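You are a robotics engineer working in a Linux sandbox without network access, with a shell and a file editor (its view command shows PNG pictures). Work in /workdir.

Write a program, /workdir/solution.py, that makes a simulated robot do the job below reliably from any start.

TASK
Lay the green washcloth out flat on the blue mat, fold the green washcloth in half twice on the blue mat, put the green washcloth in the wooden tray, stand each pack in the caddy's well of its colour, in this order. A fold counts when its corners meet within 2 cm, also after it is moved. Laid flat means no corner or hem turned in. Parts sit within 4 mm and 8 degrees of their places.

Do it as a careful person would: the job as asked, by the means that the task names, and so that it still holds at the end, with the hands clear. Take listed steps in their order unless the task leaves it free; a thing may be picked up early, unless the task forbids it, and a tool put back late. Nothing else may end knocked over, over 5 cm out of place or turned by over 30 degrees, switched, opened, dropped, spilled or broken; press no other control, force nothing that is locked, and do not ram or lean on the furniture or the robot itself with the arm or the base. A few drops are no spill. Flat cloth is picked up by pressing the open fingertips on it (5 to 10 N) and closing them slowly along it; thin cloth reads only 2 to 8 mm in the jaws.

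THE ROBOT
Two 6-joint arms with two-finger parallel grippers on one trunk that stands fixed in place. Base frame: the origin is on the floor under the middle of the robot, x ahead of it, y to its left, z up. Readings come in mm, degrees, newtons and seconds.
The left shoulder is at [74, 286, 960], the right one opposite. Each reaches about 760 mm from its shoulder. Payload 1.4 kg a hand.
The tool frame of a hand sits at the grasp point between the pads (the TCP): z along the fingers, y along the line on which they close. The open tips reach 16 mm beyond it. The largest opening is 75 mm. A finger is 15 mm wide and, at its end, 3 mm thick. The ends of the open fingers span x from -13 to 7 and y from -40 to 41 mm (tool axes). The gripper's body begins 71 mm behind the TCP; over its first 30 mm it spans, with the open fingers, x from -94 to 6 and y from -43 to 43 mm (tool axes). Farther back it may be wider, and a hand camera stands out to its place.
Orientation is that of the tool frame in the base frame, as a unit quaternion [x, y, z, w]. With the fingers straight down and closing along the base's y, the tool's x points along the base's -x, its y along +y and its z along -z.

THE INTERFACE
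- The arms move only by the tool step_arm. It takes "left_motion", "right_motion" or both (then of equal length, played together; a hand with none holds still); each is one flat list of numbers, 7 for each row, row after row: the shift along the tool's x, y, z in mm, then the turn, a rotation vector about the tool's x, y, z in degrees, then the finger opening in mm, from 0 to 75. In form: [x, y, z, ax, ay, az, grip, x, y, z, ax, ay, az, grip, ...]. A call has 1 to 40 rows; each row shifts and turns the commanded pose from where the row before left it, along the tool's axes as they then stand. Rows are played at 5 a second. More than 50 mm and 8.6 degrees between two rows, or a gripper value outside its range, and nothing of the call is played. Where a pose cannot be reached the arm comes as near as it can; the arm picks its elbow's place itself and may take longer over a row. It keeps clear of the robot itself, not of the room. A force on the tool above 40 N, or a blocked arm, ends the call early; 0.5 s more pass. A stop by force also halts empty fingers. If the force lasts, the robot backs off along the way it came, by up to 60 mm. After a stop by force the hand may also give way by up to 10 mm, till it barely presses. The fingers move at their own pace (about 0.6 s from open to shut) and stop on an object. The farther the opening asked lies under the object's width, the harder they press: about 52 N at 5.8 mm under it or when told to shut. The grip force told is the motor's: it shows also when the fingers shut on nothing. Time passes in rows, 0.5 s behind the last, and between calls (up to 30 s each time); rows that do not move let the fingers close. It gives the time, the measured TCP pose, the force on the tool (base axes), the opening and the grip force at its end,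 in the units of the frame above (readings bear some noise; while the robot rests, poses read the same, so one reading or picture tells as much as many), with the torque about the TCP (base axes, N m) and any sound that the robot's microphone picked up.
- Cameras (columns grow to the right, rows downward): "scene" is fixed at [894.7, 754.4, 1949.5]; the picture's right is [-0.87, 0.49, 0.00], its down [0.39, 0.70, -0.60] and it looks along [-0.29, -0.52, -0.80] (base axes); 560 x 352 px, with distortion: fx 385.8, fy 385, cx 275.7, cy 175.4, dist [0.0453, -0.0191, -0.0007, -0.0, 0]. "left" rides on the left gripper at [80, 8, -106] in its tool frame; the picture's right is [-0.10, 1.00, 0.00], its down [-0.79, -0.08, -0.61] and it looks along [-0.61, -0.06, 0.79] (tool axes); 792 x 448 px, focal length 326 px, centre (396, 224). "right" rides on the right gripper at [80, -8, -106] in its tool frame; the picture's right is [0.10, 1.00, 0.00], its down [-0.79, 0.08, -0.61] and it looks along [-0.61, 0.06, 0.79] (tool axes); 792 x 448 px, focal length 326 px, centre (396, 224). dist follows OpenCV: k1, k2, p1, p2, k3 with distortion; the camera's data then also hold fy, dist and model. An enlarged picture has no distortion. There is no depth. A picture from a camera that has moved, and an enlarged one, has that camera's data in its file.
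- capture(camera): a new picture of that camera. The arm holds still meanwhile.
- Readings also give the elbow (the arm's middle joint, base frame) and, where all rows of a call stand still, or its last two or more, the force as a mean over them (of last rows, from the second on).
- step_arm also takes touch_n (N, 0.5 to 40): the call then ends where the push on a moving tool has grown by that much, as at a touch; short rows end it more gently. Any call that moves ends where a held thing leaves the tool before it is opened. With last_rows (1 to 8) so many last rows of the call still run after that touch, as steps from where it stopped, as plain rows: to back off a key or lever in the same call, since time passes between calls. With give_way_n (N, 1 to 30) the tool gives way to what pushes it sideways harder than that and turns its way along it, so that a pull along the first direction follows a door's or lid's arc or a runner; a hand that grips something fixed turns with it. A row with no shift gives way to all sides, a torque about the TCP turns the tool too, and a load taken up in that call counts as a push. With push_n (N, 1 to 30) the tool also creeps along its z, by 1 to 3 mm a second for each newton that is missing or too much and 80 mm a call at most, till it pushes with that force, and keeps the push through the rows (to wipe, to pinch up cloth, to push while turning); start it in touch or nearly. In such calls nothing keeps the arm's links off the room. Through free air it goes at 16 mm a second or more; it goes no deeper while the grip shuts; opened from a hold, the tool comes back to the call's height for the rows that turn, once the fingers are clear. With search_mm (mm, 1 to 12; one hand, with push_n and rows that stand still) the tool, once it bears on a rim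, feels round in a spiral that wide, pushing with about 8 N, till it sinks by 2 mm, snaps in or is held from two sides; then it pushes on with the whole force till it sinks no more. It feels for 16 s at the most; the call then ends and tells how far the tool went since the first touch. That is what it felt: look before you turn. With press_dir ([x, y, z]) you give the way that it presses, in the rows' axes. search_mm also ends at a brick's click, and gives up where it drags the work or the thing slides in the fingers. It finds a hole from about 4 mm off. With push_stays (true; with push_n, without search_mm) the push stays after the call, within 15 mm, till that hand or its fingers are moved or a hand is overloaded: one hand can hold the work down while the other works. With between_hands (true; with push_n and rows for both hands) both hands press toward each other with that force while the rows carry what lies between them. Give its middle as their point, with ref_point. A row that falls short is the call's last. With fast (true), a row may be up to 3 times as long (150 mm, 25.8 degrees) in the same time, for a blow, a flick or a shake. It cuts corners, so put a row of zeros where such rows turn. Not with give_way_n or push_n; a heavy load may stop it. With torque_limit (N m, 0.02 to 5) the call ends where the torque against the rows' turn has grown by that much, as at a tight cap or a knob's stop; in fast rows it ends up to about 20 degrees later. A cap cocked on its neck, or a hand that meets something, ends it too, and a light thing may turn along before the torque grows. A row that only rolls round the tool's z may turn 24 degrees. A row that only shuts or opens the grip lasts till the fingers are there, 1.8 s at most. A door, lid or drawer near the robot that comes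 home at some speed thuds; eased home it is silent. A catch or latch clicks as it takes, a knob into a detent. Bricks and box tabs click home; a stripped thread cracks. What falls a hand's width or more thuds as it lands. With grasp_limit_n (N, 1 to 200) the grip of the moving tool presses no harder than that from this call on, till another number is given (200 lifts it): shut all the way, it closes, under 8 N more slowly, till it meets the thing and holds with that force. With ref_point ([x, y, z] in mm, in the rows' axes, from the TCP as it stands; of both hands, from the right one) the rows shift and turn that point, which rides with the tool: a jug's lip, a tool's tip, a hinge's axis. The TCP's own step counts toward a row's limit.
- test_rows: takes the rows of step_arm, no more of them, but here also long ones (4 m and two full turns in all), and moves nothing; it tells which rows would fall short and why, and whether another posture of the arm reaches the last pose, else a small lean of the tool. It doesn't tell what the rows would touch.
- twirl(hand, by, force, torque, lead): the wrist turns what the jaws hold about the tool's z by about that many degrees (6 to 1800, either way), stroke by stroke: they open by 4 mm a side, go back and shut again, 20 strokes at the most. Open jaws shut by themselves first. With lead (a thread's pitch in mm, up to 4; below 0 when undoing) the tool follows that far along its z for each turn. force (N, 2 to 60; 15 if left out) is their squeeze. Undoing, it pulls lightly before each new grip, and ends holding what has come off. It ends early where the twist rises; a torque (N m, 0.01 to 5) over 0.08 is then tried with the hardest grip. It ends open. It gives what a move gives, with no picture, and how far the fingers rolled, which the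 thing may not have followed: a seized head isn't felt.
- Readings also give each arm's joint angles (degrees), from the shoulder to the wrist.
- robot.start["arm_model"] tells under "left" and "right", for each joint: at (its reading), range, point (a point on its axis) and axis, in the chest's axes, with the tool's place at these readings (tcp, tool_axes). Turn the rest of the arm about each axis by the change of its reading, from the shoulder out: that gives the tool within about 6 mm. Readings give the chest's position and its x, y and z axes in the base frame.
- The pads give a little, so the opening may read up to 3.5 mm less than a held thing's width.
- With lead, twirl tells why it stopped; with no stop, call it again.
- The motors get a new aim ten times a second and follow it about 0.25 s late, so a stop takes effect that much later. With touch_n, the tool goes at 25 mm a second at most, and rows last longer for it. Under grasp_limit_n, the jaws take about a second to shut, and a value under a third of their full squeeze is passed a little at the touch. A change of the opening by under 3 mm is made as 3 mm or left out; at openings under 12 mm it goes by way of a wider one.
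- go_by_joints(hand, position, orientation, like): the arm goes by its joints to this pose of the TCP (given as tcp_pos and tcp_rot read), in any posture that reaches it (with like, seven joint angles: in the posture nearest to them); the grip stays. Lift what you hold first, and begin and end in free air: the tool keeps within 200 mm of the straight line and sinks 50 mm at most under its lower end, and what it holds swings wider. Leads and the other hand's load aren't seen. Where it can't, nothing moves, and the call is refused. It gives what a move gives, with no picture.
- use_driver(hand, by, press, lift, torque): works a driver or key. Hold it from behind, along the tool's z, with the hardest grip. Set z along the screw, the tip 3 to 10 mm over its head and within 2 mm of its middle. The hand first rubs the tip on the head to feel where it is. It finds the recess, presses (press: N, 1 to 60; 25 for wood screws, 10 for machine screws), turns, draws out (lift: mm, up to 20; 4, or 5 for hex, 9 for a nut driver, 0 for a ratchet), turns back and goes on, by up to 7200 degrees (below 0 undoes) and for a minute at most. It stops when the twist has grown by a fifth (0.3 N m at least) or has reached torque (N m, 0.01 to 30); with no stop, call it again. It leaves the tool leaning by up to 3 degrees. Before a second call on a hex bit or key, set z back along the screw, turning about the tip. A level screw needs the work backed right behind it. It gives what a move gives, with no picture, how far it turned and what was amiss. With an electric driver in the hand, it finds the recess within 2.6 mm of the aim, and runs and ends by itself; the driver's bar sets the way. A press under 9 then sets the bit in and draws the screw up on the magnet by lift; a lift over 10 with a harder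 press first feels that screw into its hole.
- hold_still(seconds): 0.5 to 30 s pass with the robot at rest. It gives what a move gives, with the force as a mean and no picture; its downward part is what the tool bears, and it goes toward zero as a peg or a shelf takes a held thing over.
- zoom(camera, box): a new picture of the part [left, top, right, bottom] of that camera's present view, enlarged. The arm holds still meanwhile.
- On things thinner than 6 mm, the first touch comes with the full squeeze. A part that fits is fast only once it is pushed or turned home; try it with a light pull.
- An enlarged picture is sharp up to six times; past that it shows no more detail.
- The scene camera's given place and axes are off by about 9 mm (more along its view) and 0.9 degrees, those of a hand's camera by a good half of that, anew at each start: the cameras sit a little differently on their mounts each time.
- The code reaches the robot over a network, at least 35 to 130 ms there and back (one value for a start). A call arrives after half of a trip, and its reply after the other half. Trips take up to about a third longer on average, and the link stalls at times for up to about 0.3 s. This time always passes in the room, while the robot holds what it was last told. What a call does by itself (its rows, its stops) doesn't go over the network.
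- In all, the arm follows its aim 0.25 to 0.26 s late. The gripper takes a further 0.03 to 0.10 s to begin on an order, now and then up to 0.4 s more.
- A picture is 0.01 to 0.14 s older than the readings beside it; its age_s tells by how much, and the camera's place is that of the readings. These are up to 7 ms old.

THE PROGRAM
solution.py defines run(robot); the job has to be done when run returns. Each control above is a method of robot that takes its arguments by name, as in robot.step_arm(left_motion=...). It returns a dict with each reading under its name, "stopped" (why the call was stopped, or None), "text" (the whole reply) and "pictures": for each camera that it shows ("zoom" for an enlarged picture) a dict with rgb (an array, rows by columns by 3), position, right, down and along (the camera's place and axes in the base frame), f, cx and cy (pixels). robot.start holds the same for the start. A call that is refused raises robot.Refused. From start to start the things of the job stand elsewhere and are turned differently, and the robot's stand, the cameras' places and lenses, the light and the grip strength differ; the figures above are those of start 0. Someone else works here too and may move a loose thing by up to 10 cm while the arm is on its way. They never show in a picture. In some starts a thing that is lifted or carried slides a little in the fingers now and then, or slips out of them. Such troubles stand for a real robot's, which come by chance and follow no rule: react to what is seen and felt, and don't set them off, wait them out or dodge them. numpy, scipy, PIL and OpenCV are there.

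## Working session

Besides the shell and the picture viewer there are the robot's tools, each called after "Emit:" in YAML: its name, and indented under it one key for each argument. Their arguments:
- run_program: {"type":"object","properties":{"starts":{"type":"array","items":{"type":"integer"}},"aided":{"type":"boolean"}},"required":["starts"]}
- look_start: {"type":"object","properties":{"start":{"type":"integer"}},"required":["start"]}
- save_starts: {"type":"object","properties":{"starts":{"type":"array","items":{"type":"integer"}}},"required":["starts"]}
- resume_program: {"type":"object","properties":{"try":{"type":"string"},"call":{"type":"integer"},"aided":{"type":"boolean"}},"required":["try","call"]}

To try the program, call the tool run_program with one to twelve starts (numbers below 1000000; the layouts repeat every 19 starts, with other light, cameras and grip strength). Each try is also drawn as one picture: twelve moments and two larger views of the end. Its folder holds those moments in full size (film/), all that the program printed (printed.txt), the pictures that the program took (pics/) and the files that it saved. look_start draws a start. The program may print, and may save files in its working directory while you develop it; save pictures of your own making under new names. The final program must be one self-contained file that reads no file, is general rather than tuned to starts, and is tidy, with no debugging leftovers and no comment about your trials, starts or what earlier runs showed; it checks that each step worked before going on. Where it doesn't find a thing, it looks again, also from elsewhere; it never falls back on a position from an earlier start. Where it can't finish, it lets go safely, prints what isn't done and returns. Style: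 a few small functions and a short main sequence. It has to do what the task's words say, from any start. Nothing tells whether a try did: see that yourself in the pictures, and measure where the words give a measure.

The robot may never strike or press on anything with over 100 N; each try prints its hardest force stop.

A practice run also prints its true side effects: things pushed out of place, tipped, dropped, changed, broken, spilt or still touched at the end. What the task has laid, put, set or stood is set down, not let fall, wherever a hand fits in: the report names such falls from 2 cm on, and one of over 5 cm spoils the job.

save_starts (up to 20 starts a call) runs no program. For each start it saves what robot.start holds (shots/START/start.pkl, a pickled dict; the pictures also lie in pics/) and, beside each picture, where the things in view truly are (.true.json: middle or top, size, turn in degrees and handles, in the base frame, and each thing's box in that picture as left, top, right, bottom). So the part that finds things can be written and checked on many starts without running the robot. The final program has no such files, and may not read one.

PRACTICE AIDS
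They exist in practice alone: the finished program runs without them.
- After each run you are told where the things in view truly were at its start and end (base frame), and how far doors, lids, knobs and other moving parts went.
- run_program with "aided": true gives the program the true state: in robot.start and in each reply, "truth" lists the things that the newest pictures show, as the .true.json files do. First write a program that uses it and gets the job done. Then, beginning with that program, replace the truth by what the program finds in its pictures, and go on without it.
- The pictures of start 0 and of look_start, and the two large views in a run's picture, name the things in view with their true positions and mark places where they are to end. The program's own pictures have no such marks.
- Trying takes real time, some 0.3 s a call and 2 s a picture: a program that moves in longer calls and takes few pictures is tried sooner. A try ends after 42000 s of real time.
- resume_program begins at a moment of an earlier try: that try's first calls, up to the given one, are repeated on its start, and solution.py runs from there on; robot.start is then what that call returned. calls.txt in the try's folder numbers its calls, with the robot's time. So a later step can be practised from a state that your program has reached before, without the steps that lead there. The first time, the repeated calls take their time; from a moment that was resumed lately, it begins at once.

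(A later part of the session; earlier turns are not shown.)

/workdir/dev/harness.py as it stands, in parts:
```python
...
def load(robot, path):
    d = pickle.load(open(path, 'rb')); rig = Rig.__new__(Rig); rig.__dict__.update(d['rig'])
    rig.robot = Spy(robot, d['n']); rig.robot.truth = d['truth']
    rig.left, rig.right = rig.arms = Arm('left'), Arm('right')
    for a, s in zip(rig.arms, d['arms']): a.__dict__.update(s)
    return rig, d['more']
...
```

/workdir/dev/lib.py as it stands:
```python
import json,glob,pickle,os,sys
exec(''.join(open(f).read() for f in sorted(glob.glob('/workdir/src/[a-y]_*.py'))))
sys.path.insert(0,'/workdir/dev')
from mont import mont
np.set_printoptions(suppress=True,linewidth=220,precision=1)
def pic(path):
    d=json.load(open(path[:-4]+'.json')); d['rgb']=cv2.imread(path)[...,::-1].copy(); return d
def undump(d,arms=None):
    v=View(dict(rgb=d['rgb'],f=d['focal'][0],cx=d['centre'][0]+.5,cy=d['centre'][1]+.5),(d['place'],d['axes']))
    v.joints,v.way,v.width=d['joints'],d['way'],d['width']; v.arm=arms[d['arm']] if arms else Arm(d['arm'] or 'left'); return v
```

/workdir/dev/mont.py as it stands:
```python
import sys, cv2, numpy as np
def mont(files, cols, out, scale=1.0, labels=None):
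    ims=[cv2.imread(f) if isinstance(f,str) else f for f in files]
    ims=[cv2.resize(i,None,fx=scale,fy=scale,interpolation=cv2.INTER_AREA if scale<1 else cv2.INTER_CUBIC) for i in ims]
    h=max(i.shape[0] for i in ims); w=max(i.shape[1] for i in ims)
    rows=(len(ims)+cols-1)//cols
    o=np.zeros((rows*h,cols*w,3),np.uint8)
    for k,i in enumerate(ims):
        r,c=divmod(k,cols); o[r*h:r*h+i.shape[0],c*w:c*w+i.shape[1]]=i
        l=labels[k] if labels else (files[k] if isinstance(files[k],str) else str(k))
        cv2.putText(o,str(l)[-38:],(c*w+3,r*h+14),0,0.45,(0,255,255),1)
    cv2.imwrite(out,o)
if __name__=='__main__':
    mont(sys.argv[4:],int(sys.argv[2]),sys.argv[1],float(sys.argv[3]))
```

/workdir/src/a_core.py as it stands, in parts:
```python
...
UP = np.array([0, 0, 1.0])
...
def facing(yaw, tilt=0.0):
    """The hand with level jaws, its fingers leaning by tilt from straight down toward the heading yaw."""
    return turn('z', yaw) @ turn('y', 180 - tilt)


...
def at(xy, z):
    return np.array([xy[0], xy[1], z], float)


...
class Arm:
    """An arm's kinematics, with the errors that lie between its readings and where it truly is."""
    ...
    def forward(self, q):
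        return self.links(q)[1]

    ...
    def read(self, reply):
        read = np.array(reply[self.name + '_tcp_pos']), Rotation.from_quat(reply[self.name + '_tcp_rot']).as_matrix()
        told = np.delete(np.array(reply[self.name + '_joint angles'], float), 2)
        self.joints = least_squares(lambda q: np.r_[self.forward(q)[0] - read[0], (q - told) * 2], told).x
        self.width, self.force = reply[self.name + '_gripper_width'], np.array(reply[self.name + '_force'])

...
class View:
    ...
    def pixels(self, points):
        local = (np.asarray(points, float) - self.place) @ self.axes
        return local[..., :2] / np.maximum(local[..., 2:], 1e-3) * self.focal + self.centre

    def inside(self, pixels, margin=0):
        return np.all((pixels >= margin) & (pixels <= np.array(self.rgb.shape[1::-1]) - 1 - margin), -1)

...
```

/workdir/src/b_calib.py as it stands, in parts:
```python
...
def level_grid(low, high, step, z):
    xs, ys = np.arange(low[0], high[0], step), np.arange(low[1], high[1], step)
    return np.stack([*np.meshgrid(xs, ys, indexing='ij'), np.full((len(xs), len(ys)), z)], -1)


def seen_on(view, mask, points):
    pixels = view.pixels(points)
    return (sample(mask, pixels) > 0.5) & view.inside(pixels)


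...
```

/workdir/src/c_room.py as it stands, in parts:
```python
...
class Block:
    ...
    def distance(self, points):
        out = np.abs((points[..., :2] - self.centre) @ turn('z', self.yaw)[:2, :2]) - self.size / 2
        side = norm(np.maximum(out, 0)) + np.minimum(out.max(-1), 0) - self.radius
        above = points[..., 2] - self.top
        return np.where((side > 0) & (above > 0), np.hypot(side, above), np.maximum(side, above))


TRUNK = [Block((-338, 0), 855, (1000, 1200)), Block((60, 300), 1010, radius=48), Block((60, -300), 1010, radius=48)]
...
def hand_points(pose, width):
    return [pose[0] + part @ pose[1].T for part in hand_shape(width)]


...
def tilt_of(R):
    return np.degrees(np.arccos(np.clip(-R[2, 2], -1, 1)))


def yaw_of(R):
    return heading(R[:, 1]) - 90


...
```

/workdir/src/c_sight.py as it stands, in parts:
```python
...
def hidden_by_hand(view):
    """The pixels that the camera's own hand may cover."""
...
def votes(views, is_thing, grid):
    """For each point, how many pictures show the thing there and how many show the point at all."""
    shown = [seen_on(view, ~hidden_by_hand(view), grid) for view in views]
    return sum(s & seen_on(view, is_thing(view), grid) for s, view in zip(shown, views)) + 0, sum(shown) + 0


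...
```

View /workdir/dev/m1.png

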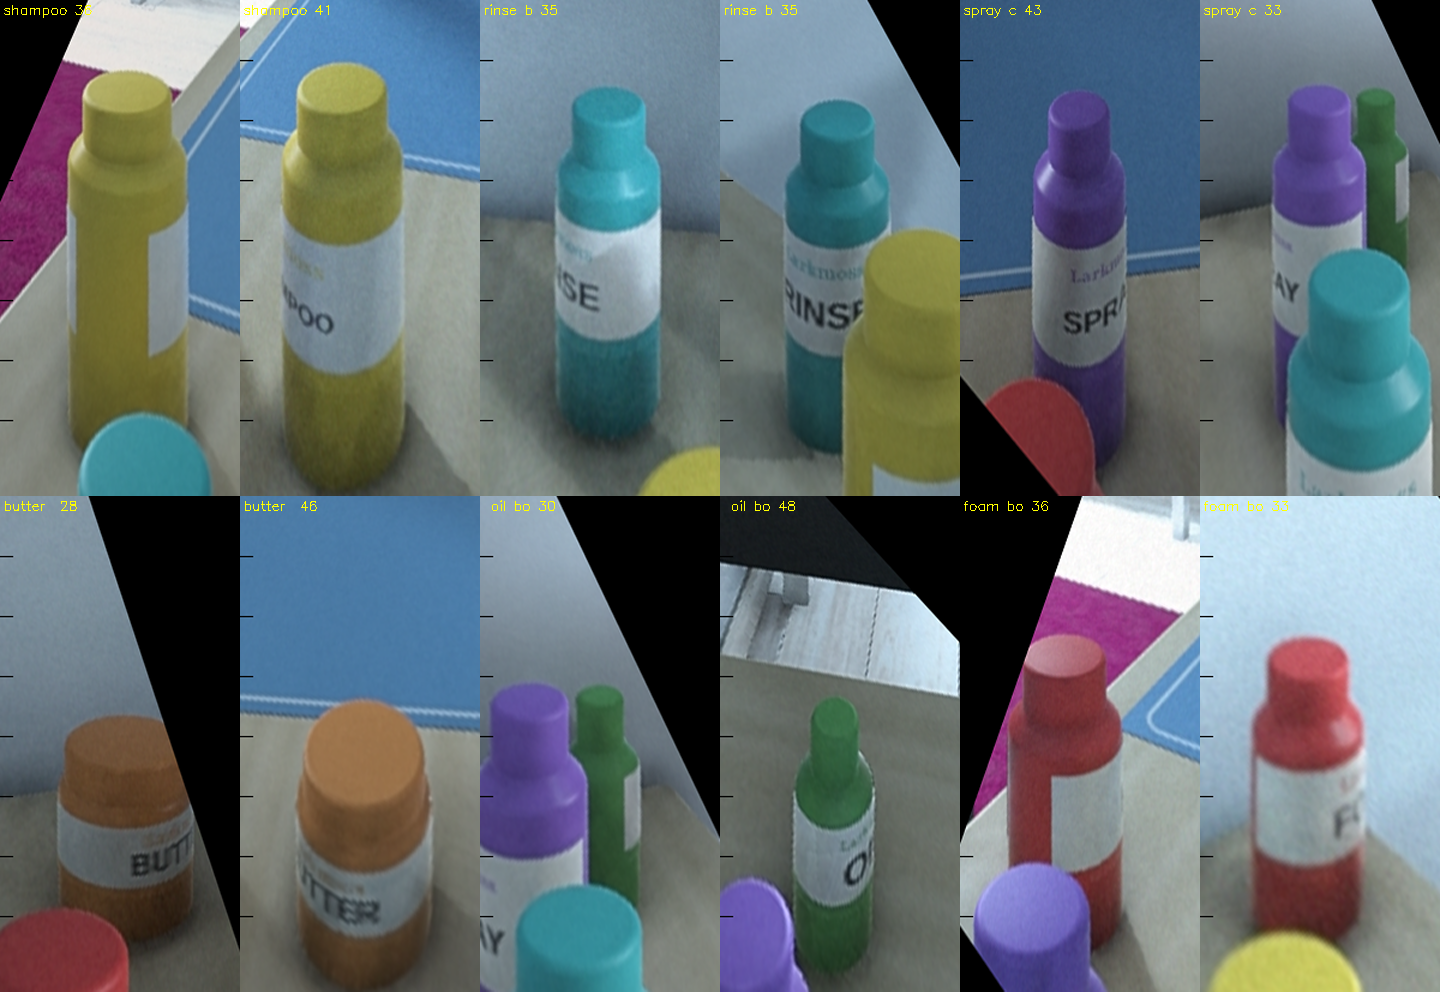

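View /workdir/dev/m2.png

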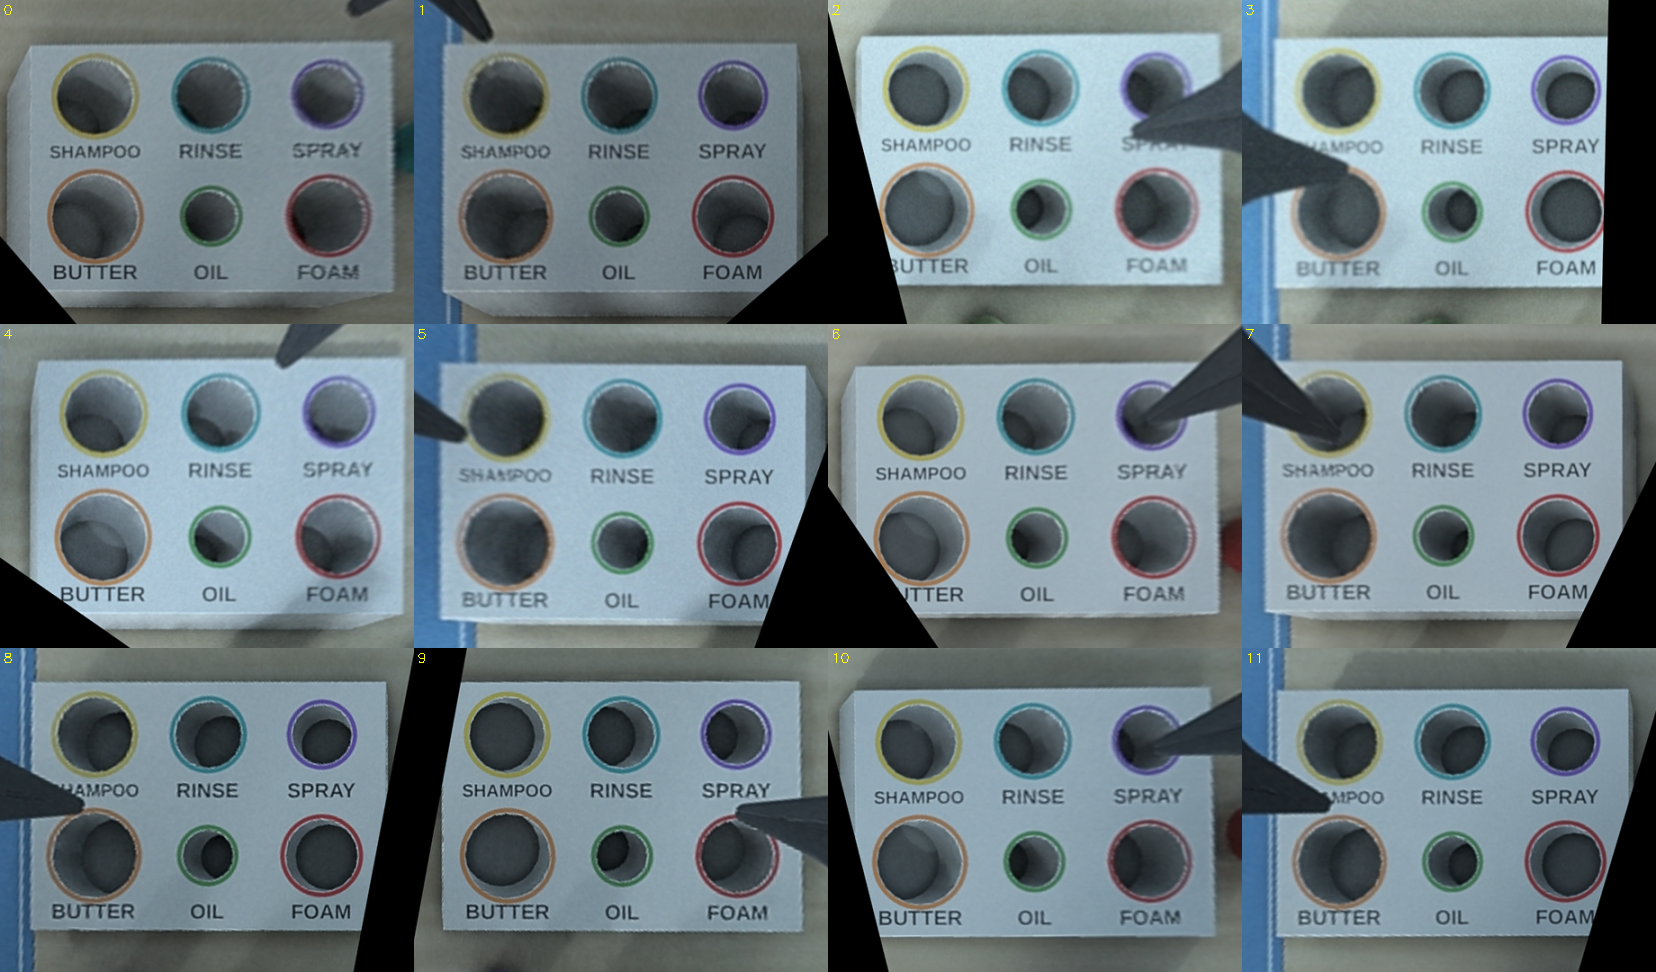

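```bash
cd /workdir && cat > /tmp/v.py <<'E'
exec(open('dev/lib.py').read())
names=['baby shampoo bottle', 'hair rinse bottle', 'curl spray can', 'hair butter jar', 'scalp oil bottle', 'hair foam bottle']
tops=[]; col={n:[] for n in names}
for s in (0,1,3,6,11,12):
    d=pickle.load(open(f'runs/019_start{s}/data.pkl','rb')); T=d['D']['packs']['truth']; m=d['mat']
    V=[undump(v) for v in d['D']['packs']['views']]
    g=level_grid(m[:2]+[-280,-620],m[:2]+[330,-130],2,740)
    acc=[]
    for v in V:
        px=v.pixels(g).astype(np.float32); im=cv2.remap(v.rgb,px[...,0],px[...,1],cv2.INTER_LINEAR).astype(float)
        im[~seen_on(v,~hidden_by_hand(v),g)]=np.nan; acc.append(im)
        for n in names:
            t=T[n]; c=np.array(t['centre'])+at(d['off'],0); h=t['size'][2]
            p=v.pixels(c+UP*(h/2-5))
            if v.inside(p,5) and not hidden_by_hand(v)[int(p[1]),int(p[0])]: col[n].append(np.r_[v.hsv[int(p[1]),int(p[0])],v.rgb[int(p[1]),int(p[0])]])
    im=np.nan_to_num(np.nanmedian(acc,0)).astype(np.uint8)[...,::-1].copy()
    for y in (-520,-540,-560): cv2.line(im,(int((y+620)/2),0),(int((y+620)/2),20),(0,0,255))
    tops.append(im[::-1,::-1].copy())
    yes,n=votes(V,is_wood,g); f=yes.sum(0)/np.maximum(n.sum(0),1); print(s,m,np.round(f[25:60:2],1))
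mont(tops,3,'dev/m1.png',1.7)
for n in names: print(n,np.percentile(col[n],[10,50,90],axis=0).astype(int).tolist())
import glob
rows=[]
for s in range(19):
    T={}
    for f in glob.glob(f'shots/{s}/pics/*.true.json'):
        for t in json.load(open(f))['things']: T[t['name']]=t
    m=np.array(T['blue mat']['top'][:2]); print(s,m,[ (np.array(T[n]['centre'][:2])-m).astype(int).tolist() for n in names if n in T])
E
python3 /tmp/v.py 2>&1 | grep -v Warn
```

```text
  im=np.nan_to_num(np.nanmedian(acc,0)).astype(np.uint8)[...,::-1].copy()
0 [ 583.1 -100.    -0.2] [0.  0.  0.  0.  0.  0.  0.1 0.3 0.4 0.7 0.8 0.9 0.8 0.8 0.8 0.8 0.8 0.8]
1 [441.2 -45.7   0.1] [0.  0.  0.  0.  0.  0.  0.  0.1 0.4 0.8 0.8 0.8 0.7 0.7 0.7 0.7 0.7 0.6]
3 [543.7  47.2   0.3] [0.  0.  0.  0.  0.  0.  0.1 0.2 0.4 0.6 0.9 0.9 0.9 0.9 0.9 0.8 0.8 0.8]
6 [525.4  -1.5  -0. ] [0.  0.  0.  0.  0.  0.  0.  0.1 0.3 0.5 0.8 0.8 0.8 0.8 0.9 0.9 0.9 0.9]
11 [ 371.8 -100.    -0.3] [0.  0.  0.1 0.  0.  0.  0.  0.  0.4 0.6 0.8 0.8 0.8 0.8 0.8 0.8 0.8 0.8]
12 [479.4 -49.   -0. ] [0.  0.  0.  0.  0.  0.  0.  0.  0.2 0.7 0.8 0.8 0.8 0.8 0.8 0.8 0.8 0.8]
baby shampoo bottle [[28, 122, 129, 128, 125, 55], [30, 139, 164, 165, 164, 74], [31, 145, 203, 203, 204, 98]]
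hair rinse bottle [[93, 161, 107, 39, 98, 107], [94, 170, 147, 50, 135, 148], [95, 178, 208, 72, 192, 209]]
curl spray can [[124, 122, 136, 79, 64, 137], [126, 133, 168, 98, 79, 166], [127, 137, 233, 139, 117, 233]]
hair butter jar [[14, 121, 116, 116, 86, 56], [15, 128, 148, 147, 111, 75], [16, 133, 193, 192, 149, 96]]
scalp oil bottle [[65, 109, 97, 53, 100, 63], [67, 118, 116, 66, 118, 80], [68, 121, 166, 89, 165, 103]]
hair foam bottle [[177, 143, 112, 112, 46, 53], [178, 150, 132, 129, 51, 57], [178, 155, 190, 189, 79, 89]]
0 [ 578. -100.] [[-207, -361], [91, -470], [-98, -238], [-171, -454], [-165, -233], [-118, -312]]
1 [428. -50.] [[-86, -358], [58, -480], [-68, -206], [-27, -471], [-48, -289], [-187, -487]]
2 [528.   0.] [[-198, -239], [-62, -233], [-158, -309], [-155, -406], [-190, -469], [-129, -234]]
3 [528.  50.] [[-87, -305], [-56, -449], [-116, -380], [-196, -406], [-134, -442], [-177, -279]]
4 [428.   0.] [[-74, -324], [-65, -250], [-186, -270], [-15, -450], [-180, -325], [-179, -433]]
5 [428.   0.] [[-100, -262], [-41, -245], [-151, -410], [-83, -460], [-80, -337], [-172, -484]]
6 [528.   0.] [[-167, -239], [-112, -341], [-130, -420], [-69, -262], [-176, -480], [35, -464]]
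7 [528.   0.] [[-178, -275], [-167, -427], [-78, -422], [-82, -221], [-75, -281], [60, -463]]
8 [528.   0.] [[-189, -211], [-82, -381], [-64, -273], [-145, -380], [-172, -489], [-165, -299]]
9 [ 578. -150.] [[-169, -487], [-51, -383], [-128, -354], [-99, -476], [-73, -326], [-148, -266]]
10 [ 478. -100.] [[-116, -226], [-131, -342], [-206, -207], [-163, -428], [-194, -259], [-87, -452]]
11 [ 378. -100.] [[-85, -302], [-86, -365], [-60, -245], [-171, -474], [-143, -240], [-143, -367]]
12 [478. -50.] [[-140, -287], [-180, -363], [-80, -362], [-111, -475], [-145, -226], [49, -468]]
13 [428.   0.] [[-189, -327], [-152, -425], [-57, -257], [-79, -376], [-119, -226], [-183, -236]]
14 [528.   0.] [[-96, -367], [-200, -250], [-200, -404], [-144, -467], [-116, -236], [-164, -343]]
15 [428. -50.] [[-75, -352], [-2, -473], [-123, -479], [-143, -374], [-72, -477], [-165, -279]]
16 [478.   0.] [[-64, -330], [10, -473], [-162, -247], [-93, -432], [-93, -230], [-145, -312]]
17 [ 528. -100.] [[-121, -376], [-53, -329], [-105, -238], [-176, -306], [-210, -212], [-179, -449]]
18 [ 428. -100.] [[-56, -320], [-191, -486], [-115, -399], [-99, -462], [-193, -383], [-157, -259]]
```

View /workdir/dev/m1.png

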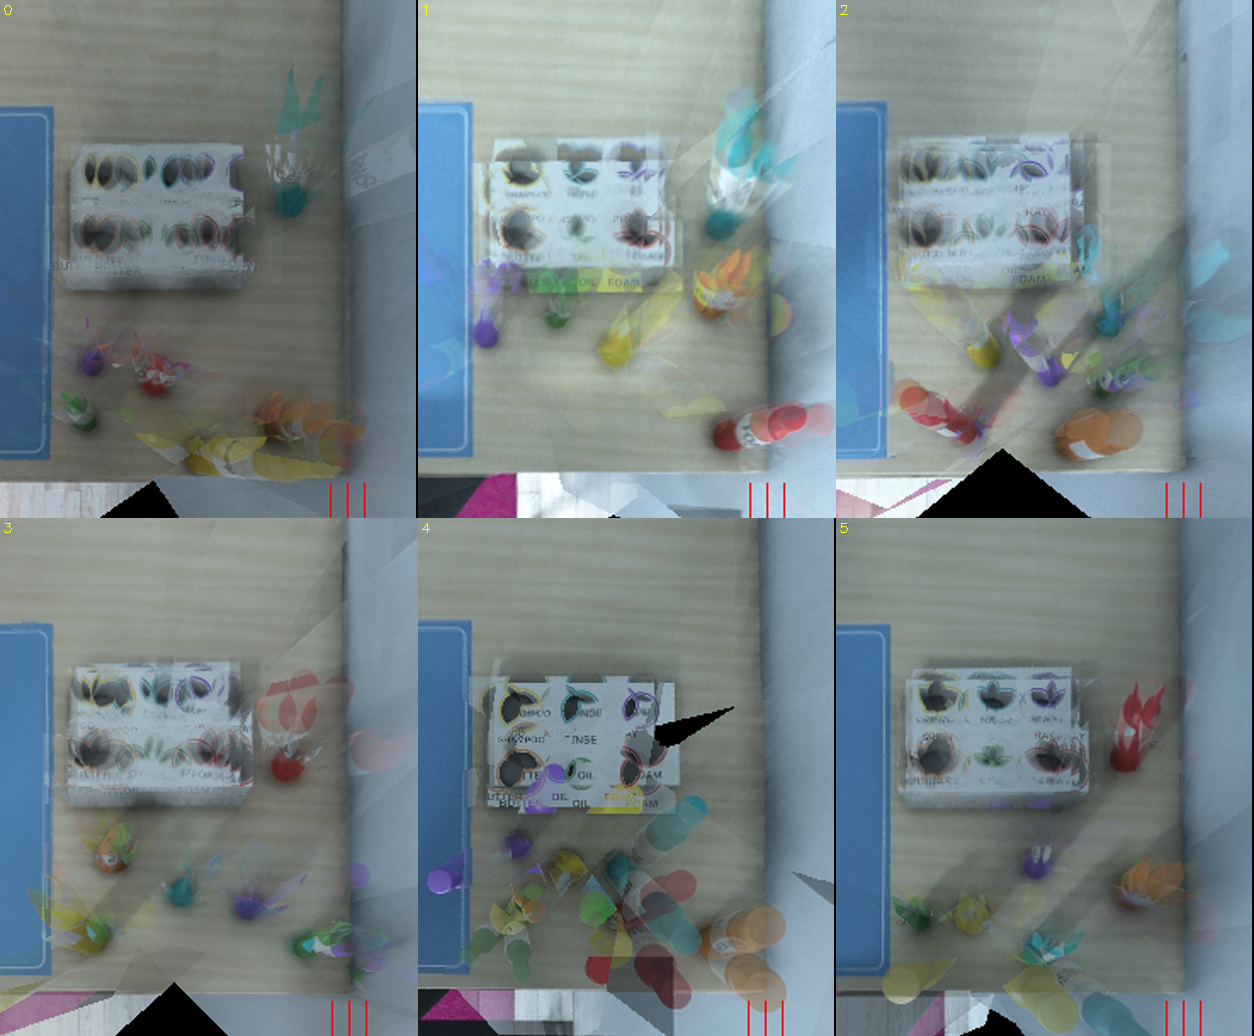

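```bash
cd /workdir && cat > /tmp/v.py <<'E'
exec(open('dev/lib.py').read())
import re
d=pickle.load(open('runs/019_start1/data.pkl','rb')); v=d['D']['hover']['views'][0]
L=Arm('left'); print(v['joints']); p,R=L.forward(v['joints']); print(p,yaw_of(R),tilt_of(R), d['errors']['left'])
for z in (824,807,790,760):
    f,b=hand_points((at(p,z),R),50); P=np.concatenate([f,b]); print(z,[round(t.distance(P).min()) for t in TRUNK], P[P[:,0].argmin()])
B=pickle.load(open('runs/018_start16/body.pkl','rb'))
for y,z,yaw,t,xs,k,text in B:
    if k and 'body' in text:
        x=xs[k-1]; f,b=hand_points((np.array([x,y,z]),facing(yaw,t)),0); P=np.concatenate([f,b]); print((y,z,yaw,t),x,[round(q.distance(P).min()) for q in TRUNK],P[P[:,0].argmin()].round(),end=' | ')
print(B[0][-1])
E
python3 /tmp/v.py
```

```text
[ 42.    4.9 137.7  40.6  87.9 -76.2]
[244.4 183.2 824.2] -118.18534471766841 3.7998161813468343 [ 0.2  1.1 -0.9 -3.7  2.2 -1.9  0.  -0.6  8.5  6.1  3.4  5.9  0.2 -0.3  0. ]
824 [35, 125, 373] [161.1 122.8 891. ]
807 [19, 125, 373] [161.1 122.8 874. ]
790 [2, 125, 373] [161.1 122.8 857. ]
760 [-1, 125, 373] [161.1 122.8 827. ]
(-30, 770, -90, 0) 220.0 [13, 219, 162] [ 175. -124.  832.] | (-30, 770, -90, 25) 220.0 [13, 181, 192] [175. -89. 866.] | (-30, 770, -90, 50) 220.0 [13, 167, 234] [175. -43. 882.] | (-30, 770, -45, 0) 200.0 [1, 208, 197] [112.  27. 900.] | (-30, 770, -45, 25) 250.0 [-25, 185, 232] [130.  59. 845.] | (-30, 770, -45, 50) 270.0 [-24, 178, 248] [138.  71. 775.] | (-30, 770, 0, 0) 160.0 [-9, 252, 195] [ 58. -52. 900.] | (-30, 770, 0, 25) 300.0 [-9, 274, 217] [153. -52. 845.] | (-30, 770, 0, 50) 310.0 [-17, 265, 210] [145. -52. 775.] | (-30, 770, 45, 0) 200.0 [1, 242, 153] [112. -87. 900.] | (-30, 770, 45, 25) 270.0 [-10, 290, 145] [ 150. -119.  845.] | (-30,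 870, -90, 0) 190.0 [25, 204, 147] [ 145. -124.  932.] | (-30, 870, -90, 25) 190.0 [25, 164, 179] [145. -89. 966.] | (-30, 870, -45, 0) 190.0 [21, 205, 190] [ 102.   27. 1000.] | (-30, 870, -45, 25) 150.0 [-2, 162, 172] [ 30.  59. 945.] | (-30, 870, -45, 50) 90.0 [-1, 160, 181] [-42.  71. 875.] | (-30, 870, 0, 0) 160.0 [-1, 252, 195] [  58.  -52. 1000.] | (-30, 870, 0, 25) 150.0 [-2, 241, 182] [  3. -52. 945.] | (-30, 870, 0, 50) 150.0 [-1, 237, 178] [-15. -52. 875.] | (-30, 870, 45, 0) 190.0 [21, 236, 149] [ 102.  -87. 1000.] | (-30, 970, -45, 50) 80.0 [99, 166, 195] [-52.  71. 975.] | (-30, 970, 0, 0) 70.0 [99, 238, 178] [ -32.  -52. 1100.] | (-30, 970, 0, 25) 120.0 [98, 239, 179] [ -27.  -52. 1045.] | (-30, 970, 0, 50) 130.0 [99, 237, 177] [-35. -52. 975.] | (-30, 1070, -45, 50) 80.0 [199, 178, 217] [ -52.   71. 1075.] | (80, 770, -90, 0) 220.0 [13, 134, 260] [175. -14. 832.] | (80, 770, -90, 25) 220.0 [13, 108, 293] [175.  21. 866.] | (80, 770, -90, 50) 220.0 [13, 98, 337] [175.  67. 882.] | (80, 770, -45, 0) 200.0 [1, 108, 283] [112. 137. 900.] | (80, 770, -45, 25) 250.0 [-25, 95, 318] [130. 169. 845.] | (80, 770, -45, 50) 270.0 [-24, 91, 339] [138. 181. 775.] | (80, 770, 0, 0) 160.0 [-9, 150, 300] [ 58.  58. 900.] | (80, 770, 0, 25) 300.0 [-9, 171, 322] [153.  58. 845.] | (80, 770, 0, 50) 310.0 [-17, 165, 313] [145.  58. 775.] | (80, 770, 45, 0) 200.0 [1, 162, 256] [112.  23. 900.] | (80, 770, 45, 25) 270.0 [-10, 211, 239] [150.  -9. 845.] | (80, 870, -90, 0) 190.0 [25, 112, 250] [145. -14. 932.] | (80, 870, -90, 25) 190.0 [25, 82, 284] [145.  21. 966.] | (80, 870, -90, 50) 90.0 [-1, 7, 316] [ 45. 102. 984.] | (80, 870, -45, 0) 190.0 [21, 103, 278] [ 102.  137. 1000.] | (80, 870, -45, 25) 180.0 [14, 57, 285] [ 60. 169. 945.] | (80, 870, -45, 50) 170.0 [0, 40, 302]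 [ 38. 181. 875.] | (80, 870, 0, 0) 160.0 [-1, 150, 300] [  58.   58. 1000.] | (80, 870, 0, 25) 150.0 [-2, 133, 290] [  3.  58. 945.] | (80, 870, 0, 50) 150.0 [-1, 128, 287] [-15.  58. 875.] | (80, 870, 45, 0) 180.0 [11, 147, 251] [  92.   23. 1000.] | (80, 870, 45, 25) 180.0 [14, 148, 214] [ 60.  -9. 945.] | (80, 970, 0, 50) 120.0 [99, 127, 287] [-45.  58. 975.] | (190, 770, -90, 0) 220.0 [13, 90, 364] [175.  96. 832.] | (190, 770, -90, 25) 220.0 [13, 83, 398] [175. 131. 866.] | (190, 770, -90, 50) 220.0 [13, 73, 443] [175. 177. 882.] | (190, 770, -45, 0) 200.0 [1, 27, 381] [112. 247. 900.] | (190, 770, -45, 25) 250.0 [-25, 25, 414] [130. 279. 845.] | (190, 770, 0, 0) 170.0 [1, 40, 409] [ 68. 168. 900.] | (190, 770, 0, 25) 300.0 [-9, 80, 429] [153. 168. 845.] | (190, 770, 0, 50) 310.0 [-17, 74, 420] [145. 168. 775.] | (190, 770, 45, 0) 200.0 [1, 85, 363] [112. 133. 900.] | (190, 770, 45, 25) 270.0 [-10, 135, 342] [150. 101. 845.] | (190, 770, 45, 50) 280.0 [-14, 140, 329] [148.  89. 775.] | (190, 870, -90, 0) 190.0 [25, 60, 357] [145.  96. 932.] | (190, 870, -90, 25) 190.0 [25, 59, 391] [145. 131. 966.] | (190, 870, -90, 50) 190.0 [6, 45, 437] [145. 177. 982.] | (190, 870, -45, 0) 180.0 [11, 13, 373] [  92.  247. 1000.] | (190, 870, -45, 25) 210.0 [41, -11, 398] [ 90. 279. 945.] | (190, 870, -45, 50) 200.0 [0, -36, 416] [ 68. 291. 875.] | (190, 870, 0, 0) 160.0 [-1, 40, 407] [  58.  168. 1000.] | (190, 870, 0, 25) 150.0 [-2, 31, 399] [  3. 168. 945.] | (190, 870, 0, 50) 230.0 [0, 31, 407] [ 65. 168. 875.] | (190, 870, 45, 0) 180.0 [11, 70, 359] [  92.  133. 1000.] | (190, 870, 45, 25) 180.0 [14, 70, 324] [ 60. 101. 945.] | (190, 970, -90, 50) 100.0 [99, -27, 427] [  55.  212. 1084.] | (190, 970, -45, 50) 220.0 [100, -19, 428] [ 88. 291. 975.] | (300, 770, -90, 0) 220.0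 [13, 67, 471] [175. 206. 832.] | (300, 770, -90, 25) 220.0 [13, 67, 505] [175. 241. 866.] | (300, 770, -45, 0) 200.0 [1, 29, 483] [112. 357. 900.] | (300, 770, -45, 25) 250.0 [-25, 64, 515] [130. 389. 845.] | (300, 770, -45, 50) 270.0 [-24, 67, 542] [138. 401. 775.] | (300, 770, 0, 0) 190.0 [13, -19, 520] [ 88. 278. 900.] | (300, 770, 0, 25) 300.0 [-9, 45, 537] [153. 278. 845.] | (300, 770, 45, 0) 200.0 [1, 29, 471] [112. 243. 900.] | (300, 770, 45, 25) 270.0 [-10, 78, 447] [150. 211. 845.] | (300, 770, 45, 50) 280.0 [-14, 74, 435] [148. 199. 775.] | (300, 870, -90, 0) 190.0 [25, 37, 465] [145. 206. 932.] | (300, 870, -90, 25) 190.0 [25, 37, 500] [145. 241. 966.] | (300, 870, -45, 0) 180.0 [11, 15, 477] [  92.  357. 1000.] | (300, 870, -45, 25) 180.0 [14, 9, 494] [ 60. 389. 945.] | (300, 870, -45, 50) 180.0 [0, -7, 519] [ 48. 401. 875.] | (300, 870, 0, 0) 210.0 [41, 1, 525] [ 108.  278. 1000.] | (300, 870, 0, 25) 260.0 [61, 5, 528] [113. 278. 945.] | (300, 870, 0, 50) 250.0 [0, -22, 519] [ 85. 278. 875.] | (300, 870, 45, 0) 180.0 [11, 15, 468] [  92.  243. 1000.] | (300, 870, 45, 25) 180.0 [14, 9, 433] [ 60. 211. 945.] | (300, 870, 45, 50) 200.0 [0, 12, 421] [ 68. 199. 875.] | (300, 970, -90, 0) 160.0 [99, 23, 462] [ 115.  206. 1032.] | (300, 970, -45, 0) 150.0 [99, 25, 469] [  62.  357. 1100.] | (300, 970, -45, 25) 140.0 [98, 2, 489] [  20.  389. 1045.] | (300, 970, 0, 25) 180.0 [99, 6, 514] [  33.  278. 1045.] | (300, 970, 0, 50) 270.0 [100, -3, 524] [105. 278. 975.] | (300, 970, 45, 0) 150.0 [99, 25, 469] [  62.  243. 1100.] | (420, 770, -90, 0) 220.0 [13, 70, 588] [175. 326. 832.] | (420, 770, -45, 0) 200.0 [1, 91, 598] [112. 477. 900.] | (420, 770, -45, 25) 220.0 [-39, 105, 620] [100. 509. 845.] | (420, 770, -45, 50) 230.0 [-64, 112, 647] [ 98. 521. 775.] | (420, 770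, 0, 0) 160.0 [-9, 50, 633] [ 58. 398. 900.] | (420, 770, 0, 25) 300.0 [-9, 87, 655] [153. 398. 845.] | (420, 770, 0, 50) 310.0 [-17, 82, 646] [145. 398. 775.] | (420, 770, 45, 0) 170.0 [-23, 13, 587] [ 82. 363. 900.] | (420, 770, 45, 25) 270.0 [-10, 48, 564] [150. 331. 845.] | (420, 870, -45, 0) 180.0 [11, 77, 593] [  92.  477. 1000.] | (420, 870, -45, 25) 180.0 [14, 77, 611] [ 60. 509. 945.] | (420, 870, 0, 0) 160.0 [-1, 50, 633] [  58.  398. 1000.] | (420, 870, 0, 25) 150.0 [-2, 40, 629] [  3. 398. 945.] | (420, 870, 0, 50) 150.0 [-1, 29, 627] [-15. 398. 875.] | (420, 870, 45, 0) 160.0 [-1, 6, 586] [  72.  363. 1000.] | (420, 870, 45, 25) 220.0 [50, 3, 556] [100. 331. 945.] | (420, 870, 45, 50) 220.0 [0, -15, 543] [ 88. 319. 875.] | (420, 970, 45, 50) 230.0 [100, -6, 544] [ 98. 319. 975.] | left hand would fall short: row 22, 23, 24, 25, 26, 27, 28, 29, 30, 31, 32, 33, 34, 35, 36, 37 (row 22: the arm would meet the robot's body; short by 6.0 mm and 0.0 degrees; no clear posture reaches the last pose from here)
```

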